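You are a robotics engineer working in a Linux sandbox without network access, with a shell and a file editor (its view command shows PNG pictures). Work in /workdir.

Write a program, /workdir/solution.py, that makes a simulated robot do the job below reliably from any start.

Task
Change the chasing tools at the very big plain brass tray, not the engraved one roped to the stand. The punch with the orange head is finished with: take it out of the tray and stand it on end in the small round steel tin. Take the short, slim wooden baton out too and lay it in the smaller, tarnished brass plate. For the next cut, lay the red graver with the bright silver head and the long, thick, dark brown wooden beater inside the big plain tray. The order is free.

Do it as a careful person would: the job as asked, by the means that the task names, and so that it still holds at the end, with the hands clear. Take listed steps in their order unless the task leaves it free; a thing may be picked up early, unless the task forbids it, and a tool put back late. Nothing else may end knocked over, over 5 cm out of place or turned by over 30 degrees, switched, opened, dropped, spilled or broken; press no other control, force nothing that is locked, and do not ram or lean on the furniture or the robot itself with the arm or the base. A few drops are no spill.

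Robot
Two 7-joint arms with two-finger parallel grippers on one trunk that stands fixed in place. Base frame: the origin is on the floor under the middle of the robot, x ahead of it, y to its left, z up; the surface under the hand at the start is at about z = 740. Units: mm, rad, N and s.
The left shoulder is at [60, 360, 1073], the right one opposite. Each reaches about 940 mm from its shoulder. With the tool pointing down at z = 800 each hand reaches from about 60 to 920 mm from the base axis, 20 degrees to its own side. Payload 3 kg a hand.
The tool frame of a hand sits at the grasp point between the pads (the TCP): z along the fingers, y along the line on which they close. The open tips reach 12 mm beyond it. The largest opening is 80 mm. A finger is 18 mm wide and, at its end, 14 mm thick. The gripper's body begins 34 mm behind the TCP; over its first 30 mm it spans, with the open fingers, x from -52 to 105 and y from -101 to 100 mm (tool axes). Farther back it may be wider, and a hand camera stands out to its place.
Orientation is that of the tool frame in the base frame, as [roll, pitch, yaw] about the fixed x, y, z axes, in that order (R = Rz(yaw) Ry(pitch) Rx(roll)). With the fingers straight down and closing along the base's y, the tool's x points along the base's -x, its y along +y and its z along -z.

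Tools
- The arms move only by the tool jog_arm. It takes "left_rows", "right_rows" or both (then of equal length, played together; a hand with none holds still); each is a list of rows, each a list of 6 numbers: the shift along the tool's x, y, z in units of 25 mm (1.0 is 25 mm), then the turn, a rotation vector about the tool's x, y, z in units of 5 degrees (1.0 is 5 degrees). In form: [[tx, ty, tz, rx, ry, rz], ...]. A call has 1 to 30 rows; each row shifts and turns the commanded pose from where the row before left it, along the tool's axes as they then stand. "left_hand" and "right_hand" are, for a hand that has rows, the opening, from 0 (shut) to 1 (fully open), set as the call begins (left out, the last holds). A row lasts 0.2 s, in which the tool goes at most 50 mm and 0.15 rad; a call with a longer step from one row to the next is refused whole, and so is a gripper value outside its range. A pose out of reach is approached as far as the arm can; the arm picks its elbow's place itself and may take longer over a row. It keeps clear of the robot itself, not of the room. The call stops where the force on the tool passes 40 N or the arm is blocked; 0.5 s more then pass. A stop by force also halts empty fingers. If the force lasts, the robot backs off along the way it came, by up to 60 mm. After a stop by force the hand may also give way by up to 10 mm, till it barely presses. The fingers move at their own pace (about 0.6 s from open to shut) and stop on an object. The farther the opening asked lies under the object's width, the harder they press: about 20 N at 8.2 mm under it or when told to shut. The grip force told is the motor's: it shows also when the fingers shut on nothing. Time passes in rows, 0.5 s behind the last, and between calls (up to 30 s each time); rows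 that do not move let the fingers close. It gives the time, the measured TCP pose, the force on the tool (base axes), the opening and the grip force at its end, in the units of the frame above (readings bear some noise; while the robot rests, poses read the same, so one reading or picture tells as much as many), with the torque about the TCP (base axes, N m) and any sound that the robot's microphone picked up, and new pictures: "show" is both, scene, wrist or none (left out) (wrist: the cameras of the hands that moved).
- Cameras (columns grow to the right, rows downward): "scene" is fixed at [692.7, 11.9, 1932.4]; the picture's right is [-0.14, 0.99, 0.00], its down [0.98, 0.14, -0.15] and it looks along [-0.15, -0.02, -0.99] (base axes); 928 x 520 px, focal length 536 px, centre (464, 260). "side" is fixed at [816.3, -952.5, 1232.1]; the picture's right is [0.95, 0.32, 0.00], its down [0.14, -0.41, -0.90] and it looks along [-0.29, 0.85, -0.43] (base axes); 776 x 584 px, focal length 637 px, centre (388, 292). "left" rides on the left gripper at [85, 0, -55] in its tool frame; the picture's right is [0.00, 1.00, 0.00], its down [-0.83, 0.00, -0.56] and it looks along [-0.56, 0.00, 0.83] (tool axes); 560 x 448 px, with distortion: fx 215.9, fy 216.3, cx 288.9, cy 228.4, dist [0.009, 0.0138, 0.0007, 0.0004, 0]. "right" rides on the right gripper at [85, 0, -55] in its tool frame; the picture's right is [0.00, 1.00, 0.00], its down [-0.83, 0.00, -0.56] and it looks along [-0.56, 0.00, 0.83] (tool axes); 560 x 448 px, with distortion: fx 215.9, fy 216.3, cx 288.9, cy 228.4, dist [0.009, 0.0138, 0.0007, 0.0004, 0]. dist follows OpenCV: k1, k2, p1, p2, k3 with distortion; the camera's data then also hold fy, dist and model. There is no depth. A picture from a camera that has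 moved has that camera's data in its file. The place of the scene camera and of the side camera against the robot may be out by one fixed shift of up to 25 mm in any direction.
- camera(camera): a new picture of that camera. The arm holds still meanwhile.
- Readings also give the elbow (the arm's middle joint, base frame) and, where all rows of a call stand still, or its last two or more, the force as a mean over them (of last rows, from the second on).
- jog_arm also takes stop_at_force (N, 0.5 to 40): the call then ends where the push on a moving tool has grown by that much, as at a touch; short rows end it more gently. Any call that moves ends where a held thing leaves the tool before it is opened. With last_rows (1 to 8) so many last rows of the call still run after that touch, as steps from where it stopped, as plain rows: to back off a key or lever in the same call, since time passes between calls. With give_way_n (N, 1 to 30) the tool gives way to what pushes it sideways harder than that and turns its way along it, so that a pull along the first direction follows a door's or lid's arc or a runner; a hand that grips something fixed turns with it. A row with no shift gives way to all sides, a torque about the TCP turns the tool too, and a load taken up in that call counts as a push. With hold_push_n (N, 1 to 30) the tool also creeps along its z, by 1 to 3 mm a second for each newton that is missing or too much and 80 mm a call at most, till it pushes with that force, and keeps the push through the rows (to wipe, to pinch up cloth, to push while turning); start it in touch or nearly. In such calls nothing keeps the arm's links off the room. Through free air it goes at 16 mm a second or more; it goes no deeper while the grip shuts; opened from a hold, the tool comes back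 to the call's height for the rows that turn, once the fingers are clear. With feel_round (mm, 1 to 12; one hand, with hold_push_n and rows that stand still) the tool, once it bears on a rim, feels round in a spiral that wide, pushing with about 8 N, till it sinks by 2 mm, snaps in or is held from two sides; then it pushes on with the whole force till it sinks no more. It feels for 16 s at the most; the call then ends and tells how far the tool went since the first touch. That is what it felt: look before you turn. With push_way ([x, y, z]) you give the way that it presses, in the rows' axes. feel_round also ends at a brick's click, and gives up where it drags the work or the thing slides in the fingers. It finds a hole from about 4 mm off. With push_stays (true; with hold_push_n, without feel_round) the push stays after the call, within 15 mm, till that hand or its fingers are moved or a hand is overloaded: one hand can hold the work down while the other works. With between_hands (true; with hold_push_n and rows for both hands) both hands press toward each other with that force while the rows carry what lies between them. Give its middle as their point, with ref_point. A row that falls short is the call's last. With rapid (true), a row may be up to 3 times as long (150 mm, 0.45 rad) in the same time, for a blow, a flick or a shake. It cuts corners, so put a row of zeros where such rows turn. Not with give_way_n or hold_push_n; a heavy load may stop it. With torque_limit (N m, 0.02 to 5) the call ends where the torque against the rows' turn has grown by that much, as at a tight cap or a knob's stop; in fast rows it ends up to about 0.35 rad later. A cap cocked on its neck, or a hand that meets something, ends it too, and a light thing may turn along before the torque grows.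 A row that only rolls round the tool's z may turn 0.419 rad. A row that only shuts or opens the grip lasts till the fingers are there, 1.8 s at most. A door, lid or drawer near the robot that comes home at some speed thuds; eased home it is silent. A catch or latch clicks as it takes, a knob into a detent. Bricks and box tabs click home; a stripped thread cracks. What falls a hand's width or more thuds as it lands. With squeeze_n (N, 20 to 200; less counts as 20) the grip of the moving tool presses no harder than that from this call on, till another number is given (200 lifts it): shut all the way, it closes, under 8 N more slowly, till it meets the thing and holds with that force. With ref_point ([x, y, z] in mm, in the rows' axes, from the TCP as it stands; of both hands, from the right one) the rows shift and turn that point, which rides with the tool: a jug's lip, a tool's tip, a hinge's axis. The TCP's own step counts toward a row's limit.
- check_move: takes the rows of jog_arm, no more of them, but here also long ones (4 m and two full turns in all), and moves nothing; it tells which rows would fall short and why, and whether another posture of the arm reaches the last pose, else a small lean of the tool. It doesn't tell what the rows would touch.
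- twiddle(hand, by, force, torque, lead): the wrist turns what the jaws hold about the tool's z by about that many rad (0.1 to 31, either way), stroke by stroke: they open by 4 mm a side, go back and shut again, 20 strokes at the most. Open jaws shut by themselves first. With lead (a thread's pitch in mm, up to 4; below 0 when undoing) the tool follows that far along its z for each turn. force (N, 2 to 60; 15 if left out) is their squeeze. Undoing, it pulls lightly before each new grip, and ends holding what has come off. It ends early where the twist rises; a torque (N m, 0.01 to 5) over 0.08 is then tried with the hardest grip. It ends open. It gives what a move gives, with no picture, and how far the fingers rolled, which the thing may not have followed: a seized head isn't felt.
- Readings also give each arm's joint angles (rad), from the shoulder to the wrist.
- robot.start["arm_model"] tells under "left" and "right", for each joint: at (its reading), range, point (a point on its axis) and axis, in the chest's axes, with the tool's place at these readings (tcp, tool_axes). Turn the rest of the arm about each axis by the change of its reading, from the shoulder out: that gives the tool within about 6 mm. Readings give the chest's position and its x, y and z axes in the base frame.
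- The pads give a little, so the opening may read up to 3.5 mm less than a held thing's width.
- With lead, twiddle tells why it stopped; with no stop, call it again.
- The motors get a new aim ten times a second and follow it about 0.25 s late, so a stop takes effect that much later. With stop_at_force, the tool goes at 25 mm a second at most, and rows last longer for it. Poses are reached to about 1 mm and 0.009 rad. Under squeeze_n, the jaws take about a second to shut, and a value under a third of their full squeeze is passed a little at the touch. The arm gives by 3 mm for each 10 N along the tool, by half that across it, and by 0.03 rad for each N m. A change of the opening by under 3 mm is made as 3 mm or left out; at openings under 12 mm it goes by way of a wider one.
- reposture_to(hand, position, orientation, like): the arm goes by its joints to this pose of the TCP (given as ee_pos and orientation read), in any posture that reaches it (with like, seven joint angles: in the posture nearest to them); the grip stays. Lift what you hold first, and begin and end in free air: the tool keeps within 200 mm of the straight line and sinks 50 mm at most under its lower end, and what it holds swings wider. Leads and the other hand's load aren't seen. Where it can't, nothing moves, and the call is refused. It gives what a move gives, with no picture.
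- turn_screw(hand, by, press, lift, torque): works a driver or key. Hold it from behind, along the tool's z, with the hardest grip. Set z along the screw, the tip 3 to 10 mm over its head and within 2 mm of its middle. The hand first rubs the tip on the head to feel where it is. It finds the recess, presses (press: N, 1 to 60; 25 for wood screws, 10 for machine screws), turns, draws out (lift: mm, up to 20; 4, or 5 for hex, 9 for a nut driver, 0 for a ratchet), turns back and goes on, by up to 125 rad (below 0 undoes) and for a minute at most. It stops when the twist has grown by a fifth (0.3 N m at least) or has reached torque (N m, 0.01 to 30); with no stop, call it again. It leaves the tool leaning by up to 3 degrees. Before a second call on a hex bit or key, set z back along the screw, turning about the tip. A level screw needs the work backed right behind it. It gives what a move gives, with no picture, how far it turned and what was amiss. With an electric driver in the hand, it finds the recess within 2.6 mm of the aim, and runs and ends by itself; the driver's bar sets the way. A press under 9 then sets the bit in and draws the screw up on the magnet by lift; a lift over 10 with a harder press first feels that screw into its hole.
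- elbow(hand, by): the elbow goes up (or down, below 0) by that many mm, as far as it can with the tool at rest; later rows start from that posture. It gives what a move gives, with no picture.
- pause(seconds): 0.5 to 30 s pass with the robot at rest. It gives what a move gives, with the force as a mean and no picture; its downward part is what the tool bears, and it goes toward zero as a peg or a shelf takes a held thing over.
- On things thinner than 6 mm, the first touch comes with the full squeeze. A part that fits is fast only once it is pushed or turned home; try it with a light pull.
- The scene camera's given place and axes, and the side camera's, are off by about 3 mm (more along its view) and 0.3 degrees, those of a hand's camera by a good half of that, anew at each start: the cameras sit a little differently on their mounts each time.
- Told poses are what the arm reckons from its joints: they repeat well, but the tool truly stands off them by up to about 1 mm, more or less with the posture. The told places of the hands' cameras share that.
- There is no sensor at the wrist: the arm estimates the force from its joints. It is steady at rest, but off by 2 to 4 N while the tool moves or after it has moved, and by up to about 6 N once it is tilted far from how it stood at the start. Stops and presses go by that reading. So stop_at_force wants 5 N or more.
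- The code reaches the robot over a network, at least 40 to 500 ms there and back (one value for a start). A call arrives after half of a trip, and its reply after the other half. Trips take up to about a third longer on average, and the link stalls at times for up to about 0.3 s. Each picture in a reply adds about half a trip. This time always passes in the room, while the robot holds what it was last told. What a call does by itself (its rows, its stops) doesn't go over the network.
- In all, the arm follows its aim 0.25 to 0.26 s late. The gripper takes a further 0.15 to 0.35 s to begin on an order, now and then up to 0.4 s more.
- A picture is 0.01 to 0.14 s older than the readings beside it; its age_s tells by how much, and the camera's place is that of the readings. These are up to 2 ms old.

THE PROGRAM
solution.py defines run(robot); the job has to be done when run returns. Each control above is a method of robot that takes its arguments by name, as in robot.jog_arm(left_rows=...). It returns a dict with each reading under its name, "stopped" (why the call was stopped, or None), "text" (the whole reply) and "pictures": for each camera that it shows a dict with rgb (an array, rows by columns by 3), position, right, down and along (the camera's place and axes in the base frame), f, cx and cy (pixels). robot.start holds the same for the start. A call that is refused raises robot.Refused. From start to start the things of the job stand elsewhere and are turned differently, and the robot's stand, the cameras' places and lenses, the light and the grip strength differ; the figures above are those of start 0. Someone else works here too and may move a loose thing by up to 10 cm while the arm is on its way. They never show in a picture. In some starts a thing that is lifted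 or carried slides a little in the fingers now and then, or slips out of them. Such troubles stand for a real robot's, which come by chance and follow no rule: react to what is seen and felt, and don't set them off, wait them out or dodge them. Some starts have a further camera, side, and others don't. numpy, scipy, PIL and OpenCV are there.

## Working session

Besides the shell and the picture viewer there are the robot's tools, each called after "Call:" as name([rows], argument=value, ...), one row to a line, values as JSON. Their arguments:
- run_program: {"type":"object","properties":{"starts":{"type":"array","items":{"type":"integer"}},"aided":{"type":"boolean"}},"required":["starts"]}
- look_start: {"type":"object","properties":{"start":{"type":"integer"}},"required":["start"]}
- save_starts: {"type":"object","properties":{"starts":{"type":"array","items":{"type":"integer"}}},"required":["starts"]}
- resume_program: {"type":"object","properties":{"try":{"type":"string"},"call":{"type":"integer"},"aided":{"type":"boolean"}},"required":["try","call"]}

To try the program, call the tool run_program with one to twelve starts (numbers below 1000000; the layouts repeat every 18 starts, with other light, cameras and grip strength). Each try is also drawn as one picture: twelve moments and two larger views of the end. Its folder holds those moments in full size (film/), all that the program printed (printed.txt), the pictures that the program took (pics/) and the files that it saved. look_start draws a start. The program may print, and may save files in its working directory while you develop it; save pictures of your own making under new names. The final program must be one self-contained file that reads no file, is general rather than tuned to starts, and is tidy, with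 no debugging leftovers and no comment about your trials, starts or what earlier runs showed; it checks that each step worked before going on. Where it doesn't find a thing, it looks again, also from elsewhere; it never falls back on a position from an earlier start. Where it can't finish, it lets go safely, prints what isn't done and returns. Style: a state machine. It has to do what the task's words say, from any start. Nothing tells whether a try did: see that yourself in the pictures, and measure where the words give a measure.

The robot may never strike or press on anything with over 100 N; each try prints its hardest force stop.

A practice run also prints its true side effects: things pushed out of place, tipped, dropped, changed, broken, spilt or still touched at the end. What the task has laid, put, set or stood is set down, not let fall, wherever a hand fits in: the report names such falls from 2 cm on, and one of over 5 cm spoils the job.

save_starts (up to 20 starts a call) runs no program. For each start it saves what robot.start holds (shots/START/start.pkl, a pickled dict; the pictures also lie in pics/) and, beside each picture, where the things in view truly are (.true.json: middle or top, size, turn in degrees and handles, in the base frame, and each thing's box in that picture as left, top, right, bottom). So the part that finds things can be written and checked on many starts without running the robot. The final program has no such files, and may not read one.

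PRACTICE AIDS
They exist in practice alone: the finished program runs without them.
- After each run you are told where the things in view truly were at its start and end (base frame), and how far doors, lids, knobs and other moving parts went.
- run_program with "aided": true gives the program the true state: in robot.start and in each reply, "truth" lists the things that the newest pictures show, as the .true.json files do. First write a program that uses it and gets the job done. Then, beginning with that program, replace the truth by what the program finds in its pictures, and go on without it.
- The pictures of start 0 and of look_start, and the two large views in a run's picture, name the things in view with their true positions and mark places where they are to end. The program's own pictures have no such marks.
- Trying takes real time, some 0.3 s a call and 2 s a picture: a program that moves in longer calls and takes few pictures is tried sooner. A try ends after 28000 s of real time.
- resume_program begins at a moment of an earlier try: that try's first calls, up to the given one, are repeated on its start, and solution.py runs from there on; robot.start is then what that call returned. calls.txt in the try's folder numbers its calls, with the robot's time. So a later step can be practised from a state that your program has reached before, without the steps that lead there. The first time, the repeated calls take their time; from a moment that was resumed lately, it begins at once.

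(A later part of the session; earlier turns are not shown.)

Call:
run_program(starts=[358571,495473,17632,692772,236667,403288,993325,489169,876892,670085,837504,801026], aided=false)

```text
start 358571: the program ran to its end; ended at 264 s after 125 calls; force stops 0; side effects: none; picture: runs/062_start358571/film.png
truly, at the start (base frame, mm): orange-headed punch middle [488.0, 290.0, 751.0], turned -90.0 degrees; punch tin middle [521.0, -48.0, 775.0], turned 78.0 degrees; short wooden baton middle [560.0, 180.0, 760.0], turned 0.0 degrees; tarnished brass plate middle [472.0, -382.0, 751.0], turned -82.0 degrees; red graver middle [430.0, -79.0, 745.0], turned 0.0 degrees; big blank tray middle [564.0, 290.0, 775.0], turned -90.0 degrees; dark wooden beater middle [826.0, 11.0, 766.0], turned 35.0 degrees; power bank middle [711.0, 586.0, 749.0], turned -180.0 degrees; power bank plug middle [761.0, 586.0, 749.0], turned -178.0 degrees
truly, at the end (base frame, mm): orange-headed punch middle [513.0, -32.0, 786.0], turned -160.0 degrees; punch tin middle [521.0, -48.0, 775.0], turned 79.0 degrees; short wooden baton middle [474.0, -383.0, 758.0], turned 0.0 degrees; tarnished brass plate middle [472.0, -382.0, 751.0], turned -82.0 degrees; red graver middle [649.0, 247.0, 757.0], turned -62.0 degrees; big blank tray middle [564.0, 290.0, 775.0], turned -90.0 degrees; dark wooden beater middle [563.0, 291.0, 770.0], turned 35.0 degrees

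start 495473: the program ran to its end; ended at 271 s after 126 calls; force stops 0; side effects: none; picture: runs/062_start495473/film.png
truly, at the start (base frame, mm): orange-headed punch middle [438.0, 340.0, 751.0], turned -90.0 degrees; punch tin middle [516.0, -30.0, 775.0], turned 2.0 degrees; short wooden baton middle [510.0, 230.0, 760.0], turned 0.0 degrees; tarnished brass plate middle [424.0, -404.0, 751.0], turned 5.0 degrees; red graver middle [380.0, -29.0, 745.0], turned 0.0 degrees; big blank tray middle [514.0, 340.0, 775.0], turned -90.0 degrees; dark wooden beater middle [776.0, 61.0, 766.0], turned 35.0 degrees; black-headed punch middle [802.0, -56.0, 744.0], turned 70.0 degrees; black footed tray middle [796.0, -345.0, 799.0], turned 0.0 degrees; black footed tray middle [797.0, -342.0, 782.0], turned -45.0 degrees
truly, at the end (base frame, mm): orange-headed punch middle [507.0, -15.0, 786.0], turned -152.0 degrees; punch tin middle [516.0, -30.0, 775.0], turned 2.0 degrees; short wooden baton middle [424.0, -408.0, 758.0], turned -1.0 degrees; tarnished brass plate middle [424.0, -404.0, 751.0], turned 5.0 degrees; red graver middle [509.0, 243.0, 754.0], turned -30.0 degrees; big blank tray middle [514.0, 340.0, 775.0], turned -90.0 degrees; dark wooden beater middle [519.0, 344.0, 771.0], turned 44.0 degrees

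start 17632: the program ran to its end; ended at 395 s after 194 calls; force stops 0; side effects: none; picture: runs/062_start17632/film.png
truly, at the start (base frame, mm): orange-headed punch middle [488.0, 390.0, 751.0], turned -90.0 degrees; punch tin middle [516.0, 99.0, 775.0], turned -81.0 degrees; short wooden baton middle [560.0, 280.0, 760.0], turned 0.0 degrees; tarnished brass plate middle [445.0, -321.0, 751.0], turned -45.0 degrees; red graver middle [430.0, 21.0, 745.0], turned 0.0 degrees; big blank tray middle [564.0, 390.0, 775.0], turned -90.0 degrees; dark wooden beater middle [826.0, 111.0, 766.0], turned 35.0 degrees; black footed tray middle [846.0, -294.0, 799.0], turned 0.0 degrees; black footed tray middle [847.0, -292.0, 782.0], turned -45.0 degrees; black footed tray middle [848.0, -290.0, 765.0], turned -90.0 degrees; black-headed punch middle [852.0, -5.0, 744.0], turned 70.0 degrees
truly, at the end (base frame, mm): orange-headed punch middle [505.0, 113.0, 786.0], turned -141.0 degrees; punch tin middle [516.0, 99.0, 775.0], turned -81.0 degrees; short wooden baton middle [443.0, -322.0, 758.0], turned -1.0 degrees; tarnished brass plate middle [445.0, -321.0, 751.0], turned -45.0 degrees; red graver middle [471.0, 440.0, 751.0], turned -1.0 degrees; big blank tray middle [564.0, 390.0, 775.0], turned -90.0 degrees; dark wooden beater middle [562.0, 390.0, 770.0], turned 55.0 degrees

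start 692772: the program ran to its end; ended at 271 s after 124 calls; force stops 0; side effects: none; picture: runs/062_start692772/film.png
truly, at the start (base frame, mm): orange-headed punch middle [438.0, 240.0, 751.0], turned -90.0 degrees; punch tin middle [482.0, -115.0, 775.0], turned -15.0 degrees; short wooden baton middle [510.0, 130.0, 760.0], turned 0.0 degrees; tarnished brass plate middle [438.0, -391.0, 751.0], turned -170.0 degrees; red graver middle [380.0, -129.0, 745.0], turned 0.0 degrees; big blank tray middle [514.0, 240.0, 775.0], turned -90.0 degrees; dark wooden beater middle [776.0, -39.0, 766.0], turned 35.0 degrees; black footed tray middle [796.0, -444.0, 799.0], turned 0.0 degrees; black footed tray middle [797.0, -442.0, 782.0], turned -45.0 degrees; black footed tray middle [798.0, -440.0, 765.0], turned -90.0 degrees; black-headed punch middle [802.0, -155.0, 744.0], turned 70.0 degrees; power bank middle [661.0, 536.0, 749.0], turned -180.0 degrees
truly, at the end (base frame, mm): orange-headed punch middle [475.0, -98.0, 786.0], turned -161.0 degrees; punch tin middle [482.0, -115.0, 775.0], turned -15.0 degrees; short wooden baton middle [438.0, -393.0, 758.0], turned -2.0 degrees; tarnished brass plate middle [438.0, -391.0, 751.0], turned -170.0 degrees; red graver middle [558.0, 153.0, 756.0], turned -75.0 degrees; big blank tray middle [514.0, 240.0, 775.0], turned -90.0 degrees; dark wooden beater middle [511.0, 242.0, 770.0], turned 34.0 degrees

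start 236667: the program ran to its end; ended at 297 s after 126 calls; force stops 0; side effects: none; picture: runs/062_start236667/film.png
truly, at the start (base frame, mm): orange-headed punch middle [538.0, 290.0, 751.0], turned -90.0 degrees; punch tin middle [657.0, -80.0, 775.0], turned -90.0 degrees; short wooden baton middle [610.0, 180.0, 760.0], turned 0.0 degrees; tarnished brass plate middle [516.0, -320.0, 751.0], turned -165.0 degrees; red graver middle [480.0, -79.0, 745.0], turned 0.0 degrees; big blank tray middle [614.0, 290.0, 775.0], turned -90.0 degrees; dark wooden beater middle [876.0, 11.0, 766.0], turned 35.0 degrees; power bank middle [761.0, 586.0, 749.0], turned -180.0 degrees
truly, at the end (base frame, mm): orange-headed punch middle [650.0, -62.0, 786.0], turned -166.0 degrees; punch tin middle [657.0, -80.0, 775.0], turned -90.0 degrees; short wooden baton middle [518.0, -322.0, 758.0], turned -1.0 degrees; tarnished brass plate middle [516.0, -320.0, 751.0], turned -165.0 degrees; red graver middle [659.0, 204.0, 756.0], turned 1.0 degrees; big blank tray middle [614.0, 290.0, 775.0], turned -90.0 degrees; dark wooden beater middle [616.0, 291.0, 770.0], turned 35.0 degrees

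start 403288: the program ran to its end; ended at 284 s after 124 calls; force stops 0; side effects: none; picture: runs/062_start403288/film.png
truly, at the start (base frame, mm): orange-headed punch middle [488.0, 290.0, 751.0], turned -90.0 degrees; punch tin middle [509.0, -118.0, 775.0], turned 16.0 degrees; short wooden baton middle [560.0, 180.0, 760.0], turned 0.0 degrees; tarnished brass plate middle [458.0, -342.0, 751.0], turned -162.0 degrees; red graver middle [430.0, -79.0, 745.0], turned 0.0 degrees; big blank tray middle [564.0, 290.0, 775.0], turned -90.0 degrees; dark wooden beater middle [826.0, 11.0, 766.0], turned 35.0 degrees; black footed tray middle [846.0, -395.0, 799.0], turned 0.0 degrees; black footed tray middle [847.0, -392.0, 782.0], turned -45.0 degrees; black footed tray middle [848.0, -390.0, 765.0], turned -90.0 degrees; black-headed punch middle [852.0, -106.0, 744.0], turned 70.0 degrees
truly, at the end (base frame, mm): orange-headed punch middle [502.0, -102.0, 786.0], turned -159.0 degrees; punch tin middle [509.0, -118.0, 775.0], turned 16.0 degrees; short wooden baton middle [459.0, -343.0, 758.0], turned 0.0 degrees; tarnished brass plate middle [458.0, -342.0, 751.0], turned -162.0 degrees; red graver middle [536.0, 223.0, 754.0], turned -63.0 degrees; big blank tray middle [564.0, 290.0, 775.0], turned -90.0 degrees; dark wooden beater middle [567.0, 292.0, 771.0], turned 35.0 degrees

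start 993325: the program ran to its end; ended at 264 s after 125 calls; force stops 0; side effects: none; picture: runs/062_start993325/film.png
truly, at the start (base frame, mm): orange-headed punch middle [488.0, 290.0, 751.0], turned -90.0 degrees; punch tin middle [507.0, -179.0, 775.0], turned -120.0 degrees; short wooden baton middle [560.0, 180.0, 760.0], turned 0.0 degrees; tarnished brass plate middle [450.0, -461.0, 751.0], turned 62.0 degrees; red graver middle [430.0, -79.0, 745.0], turned 0.0 degrees; big blank tray middle [564.0, 290.0, 775.0], turned -90.0 degrees; dark wooden beater middle [826.0, 11.0, 766.0], turned 35.0 degrees
truly, at the end (base frame, mm): orange-headed punch middle [503.0, -160.0, 786.0], turned -171.0 degrees; punch tin middle [507.0, -179.0, 775.0], turned -120.0 degrees; short wooden baton middle [446.0, -466.0, 758.0], turned -1.0 degrees; tarnished brass plate middle [450.0, -461.0, 751.0], turned 62.0 degrees; red graver middle [606.0, 204.0, 756.0], turned 1.0 degrees; big blank tray middle [564.0, 290.0, 775.0], turned -90.0 degrees; dark wooden beater middle [564.0, 291.0, 770.0], turned 35.0 degrees

start 489169: the program ran to its end; ended at 294 s after 127 calls; force stops 0; side effects: none; picture: runs/062_start489169/film.png
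truly, at the start (base frame, mm): orange-headed punch middle [438.0, 240.0, 751.0], turned -90.0 degrees; punch tin middle [505.0, -101.0, 775.0], turned 22.0 degrees; short wooden baton middle [510.0, 130.0, 760.0], turned 0.0 degrees; tarnished brass plate middle [390.0, -340.0, 751.0], turned 167.0 degrees; red graver middle [380.0, -129.0, 745.0], turned 0.0 degrees; big blank tray middle [514.0, 240.0, 775.0], turned -90.0 degrees; dark wooden beater middle [776.0, -39.0, 766.0], turned 35.0 degrees; black footed tray middle [796.0, -445.0, 799.0], turned 0.0 degrees; black footed tray middle [797.0, -442.0, 782.0], turned -45.0 degrees; black footed tray middle [798.0, -440.0, 765.0], turned -90.0 degrees; black-headed punch middle [802.0, -156.0, 744.0], turned 70.0 degrees
truly, at the end (base frame, mm): orange-headed punch middle [501.0, -82.0, 786.0], turned -157.0 degrees; punch tin middle [505.0, -101.0, 775.0], turned 22.0 degrees; short wooden baton middle [390.0, -341.0, 758.0], turned -1.0 degrees; tarnished brass plate middle [390.0, -340.0, 751.0], turned 167.0 degrees; red graver middle [459.0, 330.0, 752.0], turned -31.0 degrees; big blank tray middle [514.0, 240.0, 775.0], turned -90.0 degrees; dark wooden beater middle [515.0, 238.0, 770.0], turned 34.0 degrees
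truly, parts that move: phone clamp jaw slides from 0 (shut) to 18 (open) mm: -0.1 at the start, -0.1 to -0.1 on the way, -0.1 at the end

start 876892: the program ran to its end; ended at 282 s after 125 calls; force stops 0; side effects: none; picture: runs/062_start876892/film.png
truly, at the start (base frame, mm): orange-headed punch middle [488.0, 290.0, 751.0], turned -90.0 degrees; punch tin middle [515.0, -24.0, 775.0], turned 139.0 degrees; short wooden baton middle [560.0, 180.0, 760.0], turned 0.0 degrees; tarnished brass plate middle [454.0, -331.0, 751.0], turned -178.0 degrees; red graver middle [430.0, -79.0, 745.0], turned 0.0 degrees; big blank tray middle [564.0, 290.0, 775.0], turned -90.0 degrees; dark wooden beater middle [826.0, 11.0, 766.0], turned 35.0 degrees; black footed tray middle [846.0, -395.0, 799.0], turned 0.0 degrees; black-headed punch middle [852.0, -106.0, 744.0], turned 70.0 degrees; black footed tray middle [847.0, -392.0, 782.0], turned -45.0 degrees; power bank middle [711.0, 586.0, 749.0], turned -180.0 degrees; black footed tray middle [848.0, -390.0, 765.0], turned -90.0 degrees; power bank plug middle [761.0, 586.0, 749.0], turned -178.0 degrees
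truly, at the end (base frame, mm): orange-headed punch middle [506.0, -7.0, 786.0], turned -151.0 degrees; punch tin middle [515.0, -24.0, 775.0], turned 139.0 degrees; short wooden baton middle [455.0, -332.0, 758.0], turned -1.0 degrees; tarnished brass plate middle [454.0, -331.0, 751.0], turned -178.0 degrees; red graver middle [648.0, 245.0, 757.0], turned -62.0 degrees; big blank tray middle [564.0, 290.0, 775.0], turned -90.0 degrees; dark wooden beater middle [562.0, 291.0, 770.0], turned 34.0 degrees

start 670085: the program ran to its end; ended at 290 s after 141 calls; force stops 0; side effects: none; picture: runs/062_start670085/film.png
truly, at the start (base frame, mm): orange-headed punch middle [488.0, 240.0, 751.0], turned -90.0 degrees; punch tin middle [544.0, -68.0, 775.0], turned 154.0 degrees; short wooden baton middle [560.0, 130.0, 760.0], turned 0.0 degrees; tarnished brass plate middle [500.0, -300.0, 751.0], turned -90.0 degrees; red graver middle [430.0, -129.0, 745.0], turned 0.0 degrees; big blank tray middle [564.0, 240.0, 775.0], turned -90.0 degrees; dark wooden beater middle [826.0, -39.0, 766.0], turned 35.0 degrees; power bank middle [711.0, 536.0, 749.0], turned -180.0 degrees; power bank plug middle [761.0, 536.0, 749.0], turned -178.0 degrees
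truly, at the end (base frame, mm): orange-headed punch middle [539.0, -52.0, 785.0], turned -157.0 degrees; punch tin middle [544.0, -68.0, 775.0], turned 154.0 degrees; short wooden baton middle [503.0, -301.0, 758.0], turned 0.0 degrees; tarnished brass plate middle [500.0, -300.0, 751.0], turned -90.0 degrees; red graver middle [638.0, 226.0, 757.0], turned -81.0 degrees; big blank tray middle [564.0, 240.0, 775.0], turned -90.0 degrees; dark wooden beater middle [560.0, 238.0, 770.0], turned 34.0 degrees

start 837504: the program ran to its end; ended at 261 s after 124 calls; force stops 0; side effects: none; picture: runs/062_start837504/film.png
truly, at the start (base frame, mm): orange-headed punch middle [488.0, 240.0, 751.0], turned -90.0 degrees; punch tin middle [528.0, -122.0, 775.0], turned 108.0 degrees; short wooden baton middle [560.0, 130.0, 760.0], turned 0.0 degrees; tarnished brass plate middle [462.0, -370.0, 751.0], turned 159.0 degrees; red graver middle [430.0, -129.0, 745.0], turned 0.0 degrees; big blank tray middle [564.0, 240.0, 775.0], turned -90.0 degrees; dark wooden beater middle [826.0, -39.0, 766.0], turned 35.0 degrees
truly, at the end (base frame, mm): orange-headed punch middle [522.0, -105.0, 786.0], turned -160.0 degrees; punch tin middle [528.0, -122.0, 775.0], turned 108.0 degrees; short wooden baton middle [460.0, -373.0, 758.0], turned -1.0 degrees; tarnished brass plate middle [462.0, -370.0, 751.0], turned 159.0 degrees; red graver middle [473.0, 288.0, 751.0], turned -17.0 degrees; big blank tray middle [564.0, 240.0, 775.0], turned -90.0 degrees; dark wooden beater middle [569.0, 241.0, 771.0], turned 35.0 degrees

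start 801026: the program ran to its end; ended at 297 s after 126 calls; force stops 0; side effects: none; picture: runs/062_start801026/film.png
truly, at the start (base frame, mm): orange-headed punch middle [488.0, 290.0, 751.0], turned -90.0 degrees; punch tin middle [491.0, -20.0, 775.0], turned -81.0 degrees; short wooden baton middle [560.0, 180.0, 760.0], turned 0.0 degrees; tarnished brass plate middle [474.0, -351.0, 751.0], turned 99.0 degrees; red graver middle [430.0, -79.0, 745.0], turned 0.0 degrees; big blank tray middle [564.0, 290.0, 775.0], turned -90.0 degrees; dark wooden beater middle [826.0, 11.0, 766.0], turned 35.0 degrees; black-headed punch middle [852.0, -106.0, 744.0], turned 70.0 degrees; black footed tray middle [846.0, -395.0, 799.0], turned 0.0 degrees; black footed tray middle [847.0, -392.0, 782.0], turned -45.0 degrees; black footed tray middle [848.0, -390.0, 765.0], turned -90.0 degrees
truly, at the end (base frame, mm): orange-headed punch middle [483.0, -4.0, 786.0], turned -151.0 degrees; punch tin middle [491.0, -20.0, 775.0], turned -81.0 degrees; short wooden baton middle [477.0, -351.0, 758.0], turned -1.0 degrees; tarnished brass plate middle [474.0, -351.0, 751.0], turned 99.0 degrees; red graver middle [641.0, 278.0, 757.0], turned -80.0 degrees; big blank tray middle [564.0, 290.0, 775.0], turned -90.0 degrees; dark wooden beater middle [564.0, 289.0, 770.0], turned 35.0 degrees
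```

```bash
cd /workdir; for d in runs/062_*; do echo "$d: $(cat $d/printed.txt | tr '\n' '|')"; done; cat dev/mont.py | head -20; ls runs/062_start17632/film; python3 - <<'E'
from PIL import Image
import glob
ims=[]
for d in sorted(glob.glob('runs/062_*')):
    f=sorted(glob.glob(d+'/film/*.png'))[-1]; im=Image.open(f).convert('RGB'); w,h=im.size
    ims.append(im.crop((int(w*.2),int(h*.1),int(w*.85),int(h*.9))).resize((480,332),Image.LANCZOS))
M=Image.new('RGB',(480*4,332*3))
for k,im in enumerate(ims): M.paste(im,(480*(k%4),332*(k//4)))
M.save('v/a.png'); print(w,h)
E
```

```text
runs/062_start17632: 
runs/062_start236667: 
runs/062_start358571: 
runs/062_start403288: 
runs/062_start489169: 
runs/062_start495473: 
runs/062_start670085: 
runs/062_start692772: 
runs/062_start801026: 
runs/062_start837504: 
runs/062_start876892: 
runs/062_start993325: 
import sys, cv2, numpy as np
def mont(files, cols, out, scale=1.0, labels=None):
    ims=[cv2.imread(f) if isinstance(f,str) else f for f in files]
    h=max(i.shape[0] for i in ims); w=max(i.shape[1] for i in ims)
    rows=(len(ims)+cols-1)//cols
    M=np.zeros((rows*h,cols*w,3),np.uint8)
    for k,i in enumerate(ims):
        i=i.copy()
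        if labels: cv2.putText(i,str(labels[k]),(5,22),cv2.FONT_HERSHEY_SIMPLEX,0.7,(0,255,255),2)
        M[k//cols*h:k//cols*h+i.shape[0],k%cols*w:k%cols*w+i.shape[1]]=i
    if scale!=1: M=cv2.resize(M,None,fx=scale,fy=scale,interpolation=cv2.INTER_AREA if scale<1 else cv2.INTER_CUBIC)
    cv2.imwrite(out,M)
if __name__=='__main__':
    mont(sys.argv[4:],int(sys.argv[2]),sys.argv[1],float(sys.argv[3]),labels=[f[-28:] for f in sys.argv[4:]])
00_0s.png
01_38s.png
02_63s.png
03_81s.png
04_102s.png
05_126s.png
06_160s.png
07_194s.png
08_230s.png
09_275s.png
10_349s.png
11_395s.png
640 400
```

View /workdir/v/a.png

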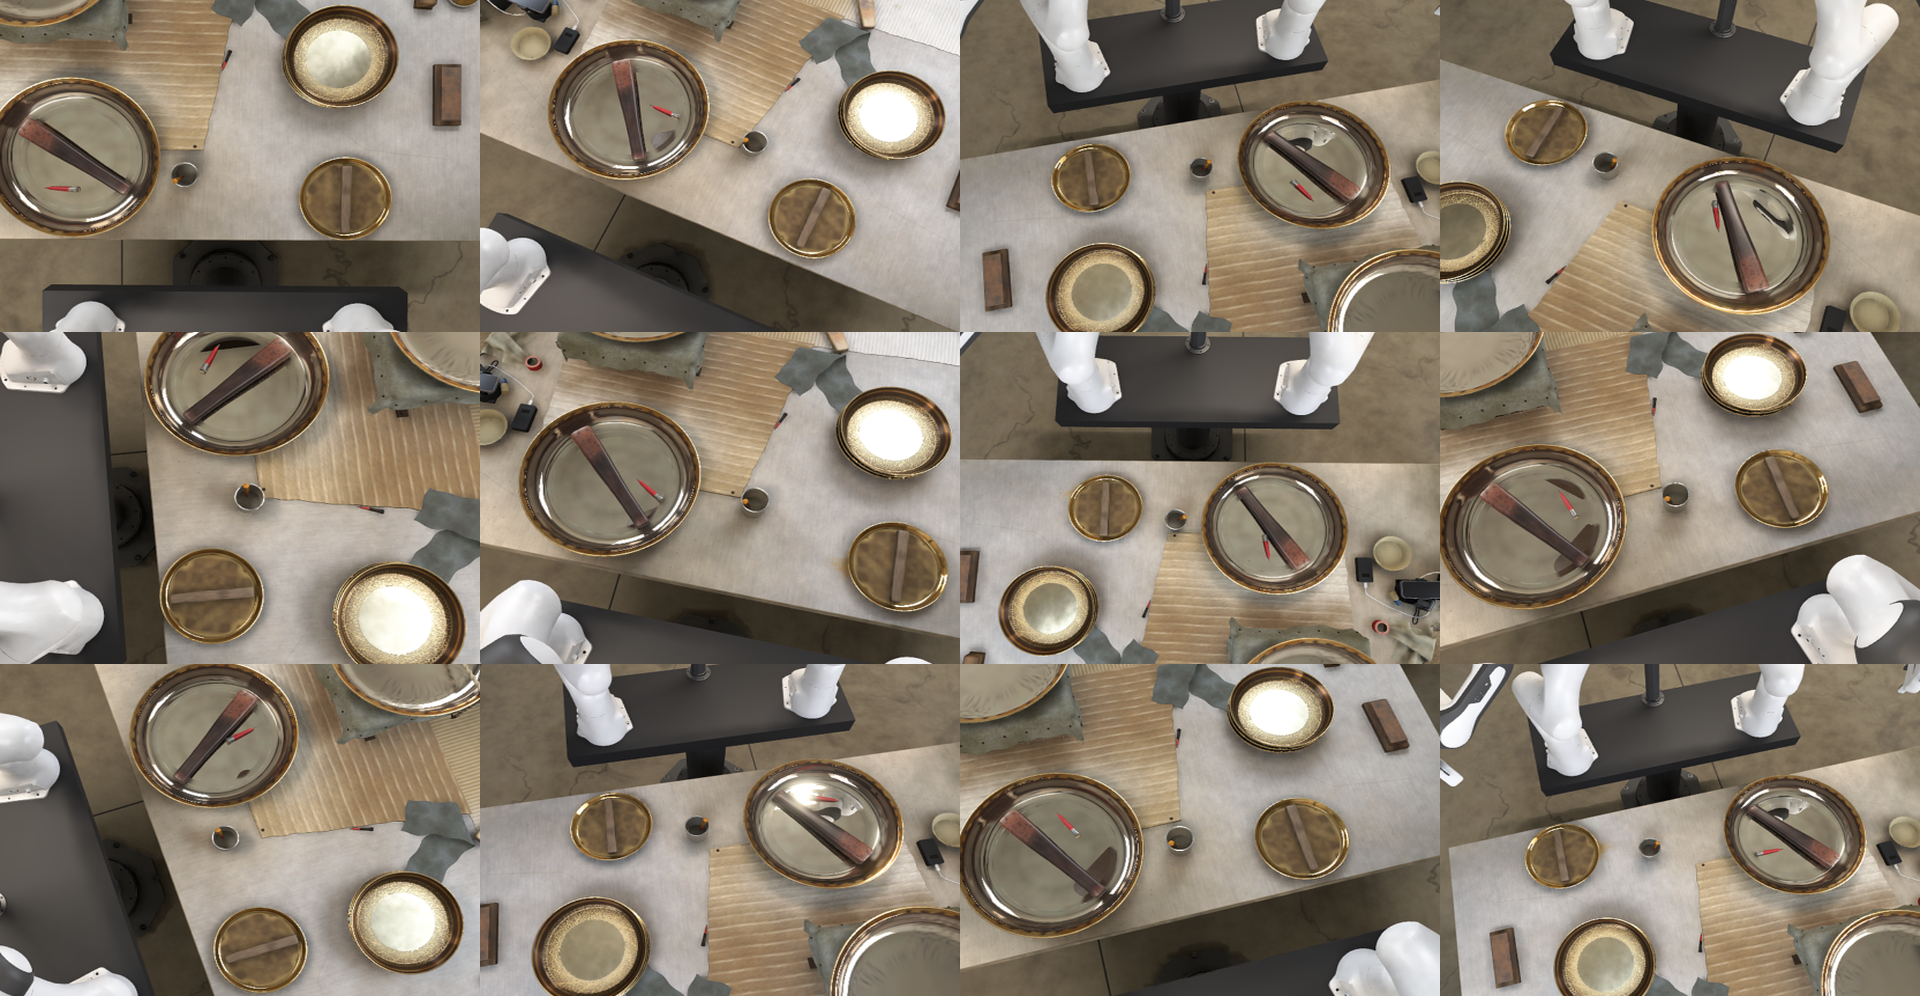

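View /workdir/runs/062_start17632/film.png

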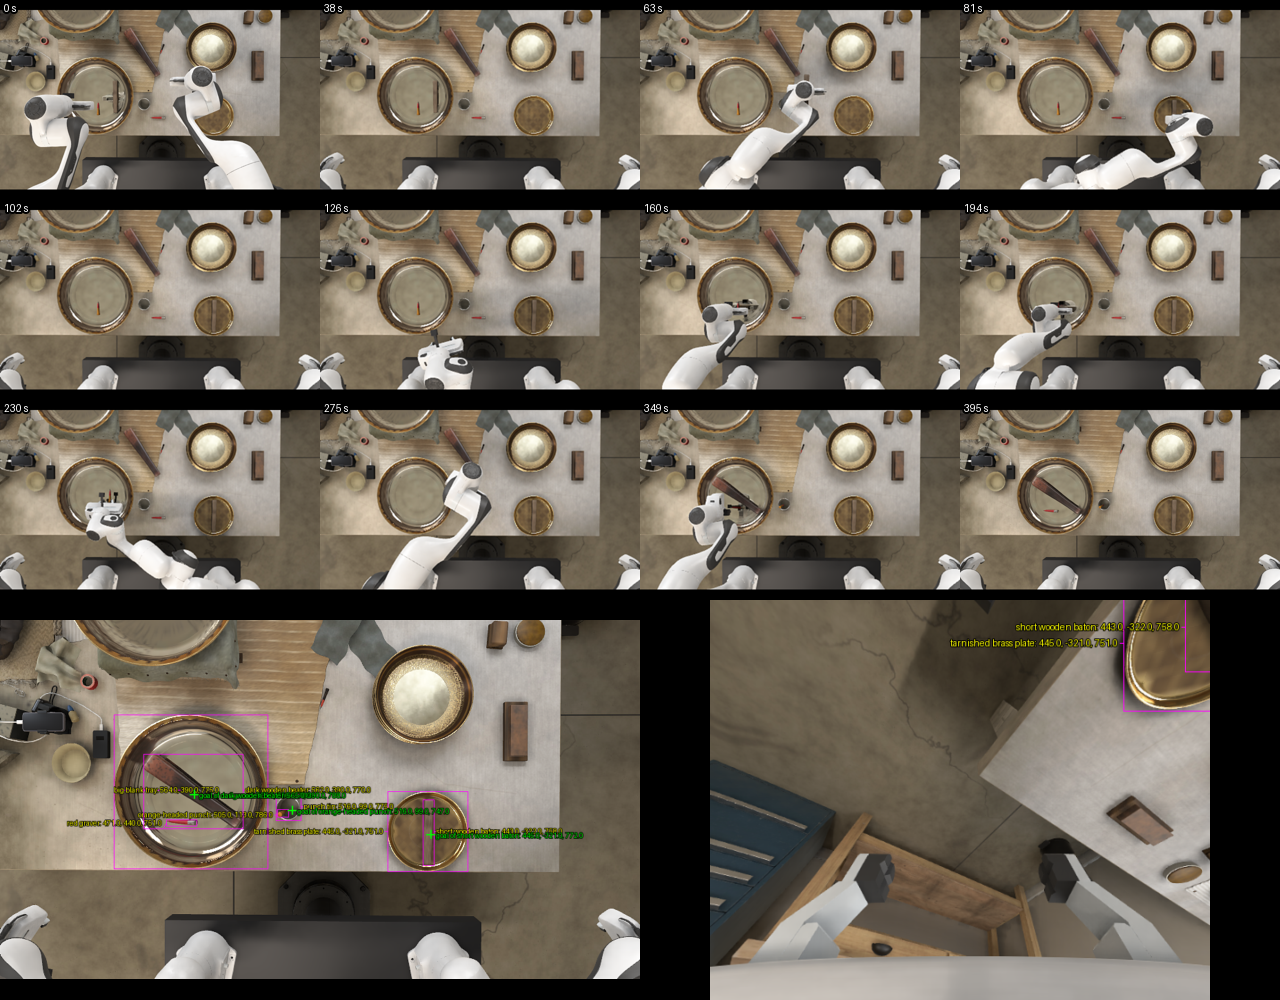

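Call:
run_program(starts=[806283,358009,303240,901202,859196,564081,763840,33166,336963,817147,123961,974502], aided=false)

```text
start 806283: the program ran to its end; ended at 265 s after 126 calls; force stops 0; side effects: none; picture: runs/063_start806283/film.png
truly, at the start (base frame, mm): orange-headed punch middle [488.0, 340.0, 751.0], turned -90.0 degrees; punch tin middle [548.0, -9.0, 775.0], turned 69.0 degrees; short wooden baton middle [560.0, 230.0, 760.0], turned 0.0 degrees; tarnished brass plate middle [478.0, -411.0, 751.0], turned 95.0 degrees; red graver middle [430.0, -29.0, 745.0], turned 0.0 degrees; big blank tray middle [564.0, 340.0, 775.0], turned -90.0 degrees; dark wooden beater middle [826.0, 61.0, 766.0], turned 35.0 degrees
truly, at the end (base frame, mm): orange-headed punch middle [538.0, 7.0, 786.0], turned -150.0 degrees; punch tin middle [548.0, -9.0, 775.0], turned 69.0 degrees; short wooden baton middle [479.0, -414.0, 758.0], turned -2.0 degrees; tarnished brass plate middle [478.0, -411.0, 751.0], turned 95.0 degrees; red graver middle [624.0, 331.0, 756.0], turned 51.0 degrees; big blank tray middle [564.0, 340.0, 775.0], turned -90.0 degrees; dark wooden beater middle [571.0, 346.0, 772.0], turned 35.0 degrees

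start 358009: the program ran to its end; ended at 258 s after 127 calls; force stops 0; side effects: none; picture: runs/063_start358009/film.png
truly, at the start (base frame, mm): orange-headed punch middle [488.0, 340.0, 751.0], turned -90.0 degrees; punch tin middle [518.0, 39.0, 775.0], turned -175.0 degrees; short wooden baton middle [560.0, 230.0, 760.0], turned 0.0 degrees; tarnished brass plate middle [489.0, -267.0, 751.0], turned 172.0 degrees; red graver middle [430.0, -29.0, 745.0], turned 0.0 degrees; big blank tray middle [564.0, 340.0, 775.0], turned -90.0 degrees; dark wooden beater middle [826.0, 61.0, 766.0], turned 35.0 degrees; black footed tray middle [846.0, -344.0, 799.0], turned 0.0 degrees; black-headed punch middle [852.0, -55.0, 744.0], turned 70.0 degrees; black footed tray middle [847.0, -342.0, 782.0], turned -45.0 degrees; black footed tray middle [848.0, -340.0, 765.0], turned -90.0 degrees
truly, at the end (base frame, mm): orange-headed punch middle [509.0, 58.0, 787.0], turned -150.0 degrees; punch tin middle [518.0, 39.0, 775.0], turned -175.0 degrees; short wooden baton middle [490.0, -266.0, 758.0], turned 0.0 degrees; tarnished brass plate middle [489.0, -267.0, 751.0], turned 172.0 degrees; red graver middle [426.0, 402.0, 750.0], turned 151.0 degrees; big blank tray middle [564.0, 340.0, 775.0], turned -90.0 degrees; dark wooden beater middle [567.0, 347.0, 771.0], turned 45.0 degrees

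start 303240: the program ran to its end; ended at 320 s after 140 calls; force stops 0; side effects: none; picture: runs/063_start303240/film.png
truly, at the start (base frame, mm): orange-headed punch middle [488.0, 240.0, 751.0], turned -90.0 degrees; punch tin middle [514.0, -115.0, 775.0], turned -14.0 degrees; short wooden baton middle [560.0, 130.0, 760.0], turned 0.0 degrees; tarnished brass plate middle [476.0, -351.0, 751.0], turned -16.0 degrees; red graver middle [430.0, -129.0, 745.0], turned 0.0 degrees; big blank tray middle [564.0, 240.0, 775.0], turned -90.0 degrees; dark wooden beater middle [826.0, -39.0, 766.0], turned 35.0 degrees; power bank middle [711.0, 536.0, 749.0], turned -180.0 degrees; power bank plug middle [761.0, 536.0, 749.0], turned -178.0 degrees; black footed tray middle [846.0, -445.0, 799.0], turned 0.0 degrees
truly, at the end (base frame, mm): orange-headed punch middle [507.0, -99.0, 786.0], turned -161.0 degrees; punch tin middle [514.0, -115.0, 775.0], turned -14.0 degrees; short wooden baton middle [477.0, -347.0, 758.0], turned 0.0 degrees; tarnished brass plate middle [476.0, -351.0, 751.0], turned -16.0 degrees; red graver middle [637.0, 224.0, 757.0], turned -79.0 degrees; big blank tray middle [564.0, 240.0, 775.0], turned -90.0 degrees; dark wooden beater middle [568.0, 244.0, 771.0], turned 34.0 degrees

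start 901202: the program ran to its end; ended at 297 s after 129 calls; force stops 0; side effects: none; picture: runs/063_start901202/film.png
truly, at the start (base frame, mm): orange-headed punch middle [538.0, 340.0, 751.0], turned -90.0 degrees; punch tin middle [552.0, -17.0, 775.0], turned 125.0 degrees; short wooden baton middle [610.0, 230.0, 760.0], turned 0.0 degrees; tarnished brass plate middle [507.0, -264.0, 751.0], turned -163.0 degrees; red graver middle [480.0, -29.0, 745.0], turned 0.0 degrees; big blank tray middle [614.0, 340.0, 775.0], turned -90.0 degrees; dark wooden beater middle [876.0, 61.0, 766.0], turned 35.0 degrees
truly, at the end (base frame, mm): orange-headed punch middle [547.0, 1.0, 786.0], turned -160.0 degrees; punch tin middle [552.0, -17.0, 775.0], turned 125.0 degrees; short wooden baton middle [509.0, -268.0, 758.0], turned -1.0 degrees; tarnished brass plate middle [507.0, -264.0, 751.0], turned -162.0 degrees; red graver middle [697.0, 295.0, 757.0], turned -48.0 degrees; big blank tray middle [614.0, 340.0, 775.0], turned -90.0 degrees; dark wooden beater middle [614.0, 341.0, 770.0], turned 35.0 degrees

start 859196: the program ran to its end; ended at 288 s after 125 calls; force stops 0; side effects: none; picture: runs/063_start859196/film.png
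truly, at the start (base frame, mm): orange-headed punch middle [438.0, 290.0, 751.0], turned -90.0 degrees; punch tin middle [459.0, -63.0, 775.0], turned -166.0 degrees; short wooden baton middle [510.0, 180.0, 760.0], turned 0.0 degrees; tarnished brass plate middle [426.0, -322.0, 751.0], turned 17.0 degrees; red graver middle [380.0, -79.0, 745.0], turned 0.0 degrees; big blank tray middle [514.0, 290.0, 775.0], turned -90.0 degrees; dark wooden beater middle [776.0, 11.0, 766.0], turned 35.0 degrees; black-headed punch middle [802.0, -105.0, 744.0], turned 70.0 degrees; black footed tray middle [796.0, -394.0, 799.0], turned 0.0 degrees; black footed tray middle [797.0, -392.0, 782.0], turned -45.0 degrees; black footed tray middle [798.0, -390.0, 765.0], turned -90.0 degrees
truly, at the end (base frame, mm): orange-headed punch middle [452.0, -42.0, 786.0], turned -151.0 degrees; punch tin middle [460.0, -60.0, 775.0], turned -167.0 degrees; short wooden baton middle [426.0, -324.0, 758.0], turned 0.0 degrees; tarnished brass plate middle [426.0, -322.0, 751.0], turned 17.0 degrees; red graver middle [600.0, 239.0, 757.0], turned -75.0 degrees; big blank tray middle [514.0, 290.0, 775.0], turned -90.0 degrees; dark wooden beater middle [522.0, 295.0, 772.0], turned 34.0 degrees

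start 564081: the program ran to its end; ended at 284 s after 134 calls; force stops 0; side effects: none; picture: runs/063_start564081/film.png
truly, at the start (base frame, mm): orange-headed punch middle [488.0, 340.0, 751.0], turned -90.0 degrees; punch tin middle [539.0, 16.0, 775.0], turned 84.0 degrees; short wooden baton middle [560.0, 230.0, 760.0], turned 0.0 degrees; tarnished brass plate middle [424.0, -268.0, 751.0], turned 77.0 degrees; red graver middle [430.0, -29.0, 745.0], turned 0.0 degrees; big blank tray middle [564.0, 340.0, 775.0], turned -90.0 degrees; dark wooden beater middle [826.0, 61.0, 766.0], turned 35.0 degrees; black footed tray middle [846.0, -345.0, 799.0], turned 0.0 degrees; black-headed punch middle [852.0, -56.0, 744.0], turned 70.0 degrees; black footed tray middle [847.0, -342.0, 782.0], turned -45.0 degrees; black footed tray middle [848.0, -340.0, 765.0], turned -90.0 degrees; power bank middle [711.0, 636.0, 749.0], turned -180.0 degrees
truly, at the end (base frame, mm): orange-headed punch middle [530.0, 33.0, 785.0], turned -134.0 degrees; punch tin middle [536.0, 18.0, 775.0], turned 85.0 degrees; short wooden baton middle [425.0, -271.0, 758.0], turned -1.0 degrees; tarnished brass plate middle [424.0, -268.0, 751.0], turned 77.0 degrees; red graver middle [634.0, 361.0, 757.0], turned -49.0 degrees; big blank tray middle [564.0, 340.0, 775.0], turned -90.0 degrees; dark wooden beater middle [565.0, 342.0, 771.0], turned 45.0 degrees
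truly, parts that move: phone clamp jaw slides from 0 (shut) to 18 (open) mm: -0.1 at the start, -0.1 to -0.1 on the way, -0.1 at the end

start 763840: the program ran to its end; ended at 324 s after 149 calls; force stops 0; side effects: none; picture: runs/063_start763840/film.png
truly, at the start (base frame, mm): orange-headed punch middle [488.0, 390.0, 751.0], turned -90.0 degrees; punch tin middle [516.0, 99.0, 775.0], turned -81.0 degrees; short wooden baton middle [560.0, 280.0, 760.0], turned 0.0 degrees; tarnished brass plate middle [445.0, -321.0, 751.0], turned -45.0 degrees; red graver middle [430.0, 21.0, 745.0], turned 0.0 degrees; big blank tray middle [564.0, 390.0, 775.0], turned -90.0 degrees; dark wooden beater middle [826.0, 111.0, 766.0], turned 35.0 degrees
truly, at the end (base frame, mm): orange-headed punch middle [504.0, 114.0, 786.0], turned -131.0 degrees; punch tin middle [516.0, 99.0, 775.0], turned -81.0 degrees; short wooden baton middle [451.0, -323.0, 758.0], turned 0.0 degrees; tarnished brass plate middle [445.0, -321.0, 751.0], turned -45.0 degrees; red graver middle [472.0, 442.0, 751.0], turned 1.0 degrees; big blank tray middle [564.0, 390.0, 775.0], turned -90.0 degrees; dark wooden beater middle [566.0, 393.0, 770.0], turned 55.0 degrees

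start 33166: the program ran to its end; ended at 617 s after 240 calls; force stops 0; side effects: none; picture: runs/063_start33166/film.png
truly, at the start (base frame, mm): orange-headed punch middle [488.0, 390.0, 751.0], turned -90.0 degrees; punch tin middle [516.0, 99.0, 775.0], turned -81.0 degrees; short wooden baton middle [560.0, 280.0, 760.0], turned 0.0 degrees; tarnished brass plate middle [445.0, -321.0, 751.0], turned -45.0 degrees; red graver middle [430.0, 21.0, 745.0], turned 0.0 degrees; big blank tray middle [564.0, 390.0, 775.0], turned -90.0 degrees; dark wooden beater middle [826.0, 111.0, 766.0], turned 35.0 degrees; black footed tray middle [846.0, -295.0, 799.0], turned 0.0 degrees; black footed tray middle [847.0, -292.0, 782.0], turned -45.0 degrees; black footed tray middle [848.0, -290.0, 765.0], turned -90.0 degrees; black-headed punch middle [852.0, -6.0, 744.0], turned 70.0 degrees
truly, at the end (base frame, mm): orange-headed punch middle [522.0, 512.0, 753.0], turned 98.0 degrees; punch tin middle [516.0, 99.0, 775.0], turned -81.0 degrees; short wooden baton middle [446.0, -323.0, 758.0], turned 0.0 degrees; tarnished brass plate middle [445.0, -321.0, 751.0], turned -45.0 degrees; red graver middle [609.0, 304.0, 756.0], turned 1.0 degrees; big blank tray middle [564.0, 390.0, 775.0], turned -90.0 degrees; dark wooden beater middle [567.0, 394.0, 771.0], turned 44.0 degrees
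truly, parts that move: phone clamp jaw slides from 0 (shut) to 18 (open) mm: -0.1 at the start, -0.1 to -0.1 on the way, -0.1 at the end
GRASP: the fingers missed the orange-headed punch
Not done: the orange-headed punch is not seen to be properly in the steel tin.

start 336963: the program ran to its end; ended at 260 s after 125 calls; force stops 0; side effects: none; picture: runs/063_start336963/film.png
truly, at the start (base frame, mm): orange-headed punch middle [538.0, 290.0, 751.0], turned -90.0 degrees; punch tin middle [657.0, -80.0, 775.0], turned -90.0 degrees; short wooden baton middle [610.0, 180.0, 760.0], turned 0.0 degrees; tarnished brass plate middle [516.0, -320.0, 751.0], turned -165.0 degrees; red graver middle [480.0, -79.0, 745.0], turned 0.0 degrees; big blank tray middle [614.0, 290.0, 775.0], turned -90.0 degrees; dark wooden beater middle [876.0, 11.0, 766.0], turned 35.0 degrees
truly, at the end (base frame, mm): orange-headed punch middle [650.0, -63.0, 786.0], turned -161.0 degrees; punch tin middle [658.0, -80.0, 775.0], turned -90.0 degrees; short wooden baton middle [516.0, -321.0, 758.0], turned -1.0 degrees; tarnished brass plate middle [516.0, -320.0, 751.0], turned -165.0 degrees; red graver middle [659.0, 206.0, 756.0], turned 0.0 degrees; big blank tray middle [614.0, 290.0, 775.0], turned -90.0 degrees; dark wooden beater middle [614.0, 290.0, 770.0], turned 35.0 degrees

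start 817147: the program ran to its end; ended at 266 s after 126 calls; force stops 0; side effects: none; picture: runs/063_start817147/film.png
truly, at the start (base frame, mm): orange-headed punch middle [438.0, 240.0, 751.0], turned -90.0 degrees; punch tin middle [505.0, -101.0, 775.0], turned 22.0 degrees; short wooden baton middle [510.0, 130.0, 760.0], turned 0.0 degrees; tarnished brass plate middle [390.0, -340.0, 751.0], turned 167.0 degrees; red graver middle [380.0, -129.0, 745.0], turned 0.0 degrees; big blank tray middle [514.0, 240.0, 775.0], turned -90.0 degrees; dark wooden beater middle [776.0, -39.0, 766.0], turned 35.0 degrees; black footed tray middle [796.0, -445.0, 799.0], turned 0.0 degrees; black footed tray middle [797.0, -442.0, 782.0], turned -45.0 degrees; black-headed punch middle [802.0, -156.0, 744.0], turned 70.0 degrees; black footed tray middle [798.0, -440.0, 765.0], turned -90.0 degrees
truly, at the end (base frame, mm): orange-headed punch middle [499.0, -83.0, 786.0], turned -159.0 degrees; punch tin middle [505.0, -101.0, 775.0], turned 22.0 degrees; short wooden baton middle [384.0, -339.0, 758.0], turned 0.0 degrees; tarnished brass plate middle [390.0, -340.0, 751.0], turned 167.0 degrees; red graver middle [576.0, 229.0, 756.0], turned 53.0 degrees; big blank tray middle [514.0, 240.0, 775.0], turned -90.0 degrees; dark wooden beater middle [518.0, 241.0, 771.0], turned 35.0 degrees

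start 123961: the program ran to its end; ended at 289 s after 125 calls; force stops 0; side effects: none; picture: runs/063_start123961/film.png
truly, at the start (base frame, mm): orange-headed punch middle [488.0, 290.0, 751.0], turned -90.0 degrees; punch tin middle [507.0, -179.0, 775.0], turned -120.0 degrees; short wooden baton middle [560.0, 180.0, 760.0], turned 0.0 degrees; tarnished brass plate middle [450.0, -461.0, 751.0], turned 62.0 degrees; red graver middle [430.0, -79.0, 745.0], turned 0.0 degrees; big blank tray middle [564.0, 290.0, 775.0], turned -90.0 degrees; dark wooden beater middle [826.0, 11.0, 766.0], turned 35.0 degrees; black footed tray middle [846.0, -394.0, 799.0], turned 0.0 degrees; black-headed punch middle [852.0, -105.0, 744.0], turned 70.0 degrees; black footed tray middle [847.0, -392.0, 782.0], turned -45.0 degrees; black footed tray middle [848.0, -390.0, 765.0], turned -90.0 degrees
truly, at the end (base frame, mm): orange-headed punch middle [503.0, -160.0, 786.0], turned -170.0 degrees; punch tin middle [507.0, -179.0, 775.0], turned -120.0 degrees; short wooden baton middle [449.0, -463.0, 758.0], turned 0.0 degrees; tarnished brass plate middle [450.0, -461.0, 751.0], turned 62.0 degrees; red graver middle [509.0, 372.0, 752.0], turned -1.0 degrees; big blank tray middle [564.0, 290.0, 775.0], turned -90.0 degrees; dark wooden beater middle [572.0, 296.0, 772.0], turned 35.0 degrees

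start 974502: the program ran to its end; ended at 315 s after 131 calls; force stops 0; side effects: none; picture: runs/063_start974502/film.png
truly, at the start (base frame, mm): orange-headed punch middle [488.0, 240.0, 751.0], turned -90.0 degrees; punch tin middle [528.0, -122.0, 775.0], turned 108.0 degrees; short wooden baton middle [560.0, 130.0, 760.0], turned 0.0 degrees; tarnished brass plate middle [462.0, -370.0, 751.0], turned 159.0 degrees; red graver middle [430.0, -129.0, 745.0], turned 0.0 degrees; big blank tray middle [564.0, 240.0, 775.0], turned -90.0 degrees; dark wooden beater middle [826.0, -39.0, 766.0], turned 35.0 degrees; power bank middle [711.0, 536.0, 749.0], turned -180.0 degrees
truly, at the end (base frame, mm): orange-headed punch middle [522.0, -104.0, 786.0], turned -160.0 degrees; punch tin middle [528.0, -122.0, 775.0], turned 108.0 degrees; short wooden baton middle [462.0, -370.0, 758.0], turned 0.0 degrees; tarnished brass plate middle [462.0, -370.0, 751.0], turned 159.0 degrees; red graver middle [634.0, 227.0, 757.0], turned -81.0 degrees; big blank tray middle [564.0, 240.0, 775.0], turned -90.0 degrees; dark wooden beater middle [561.0, 241.0, 770.0], turned 35.0 degrees
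```

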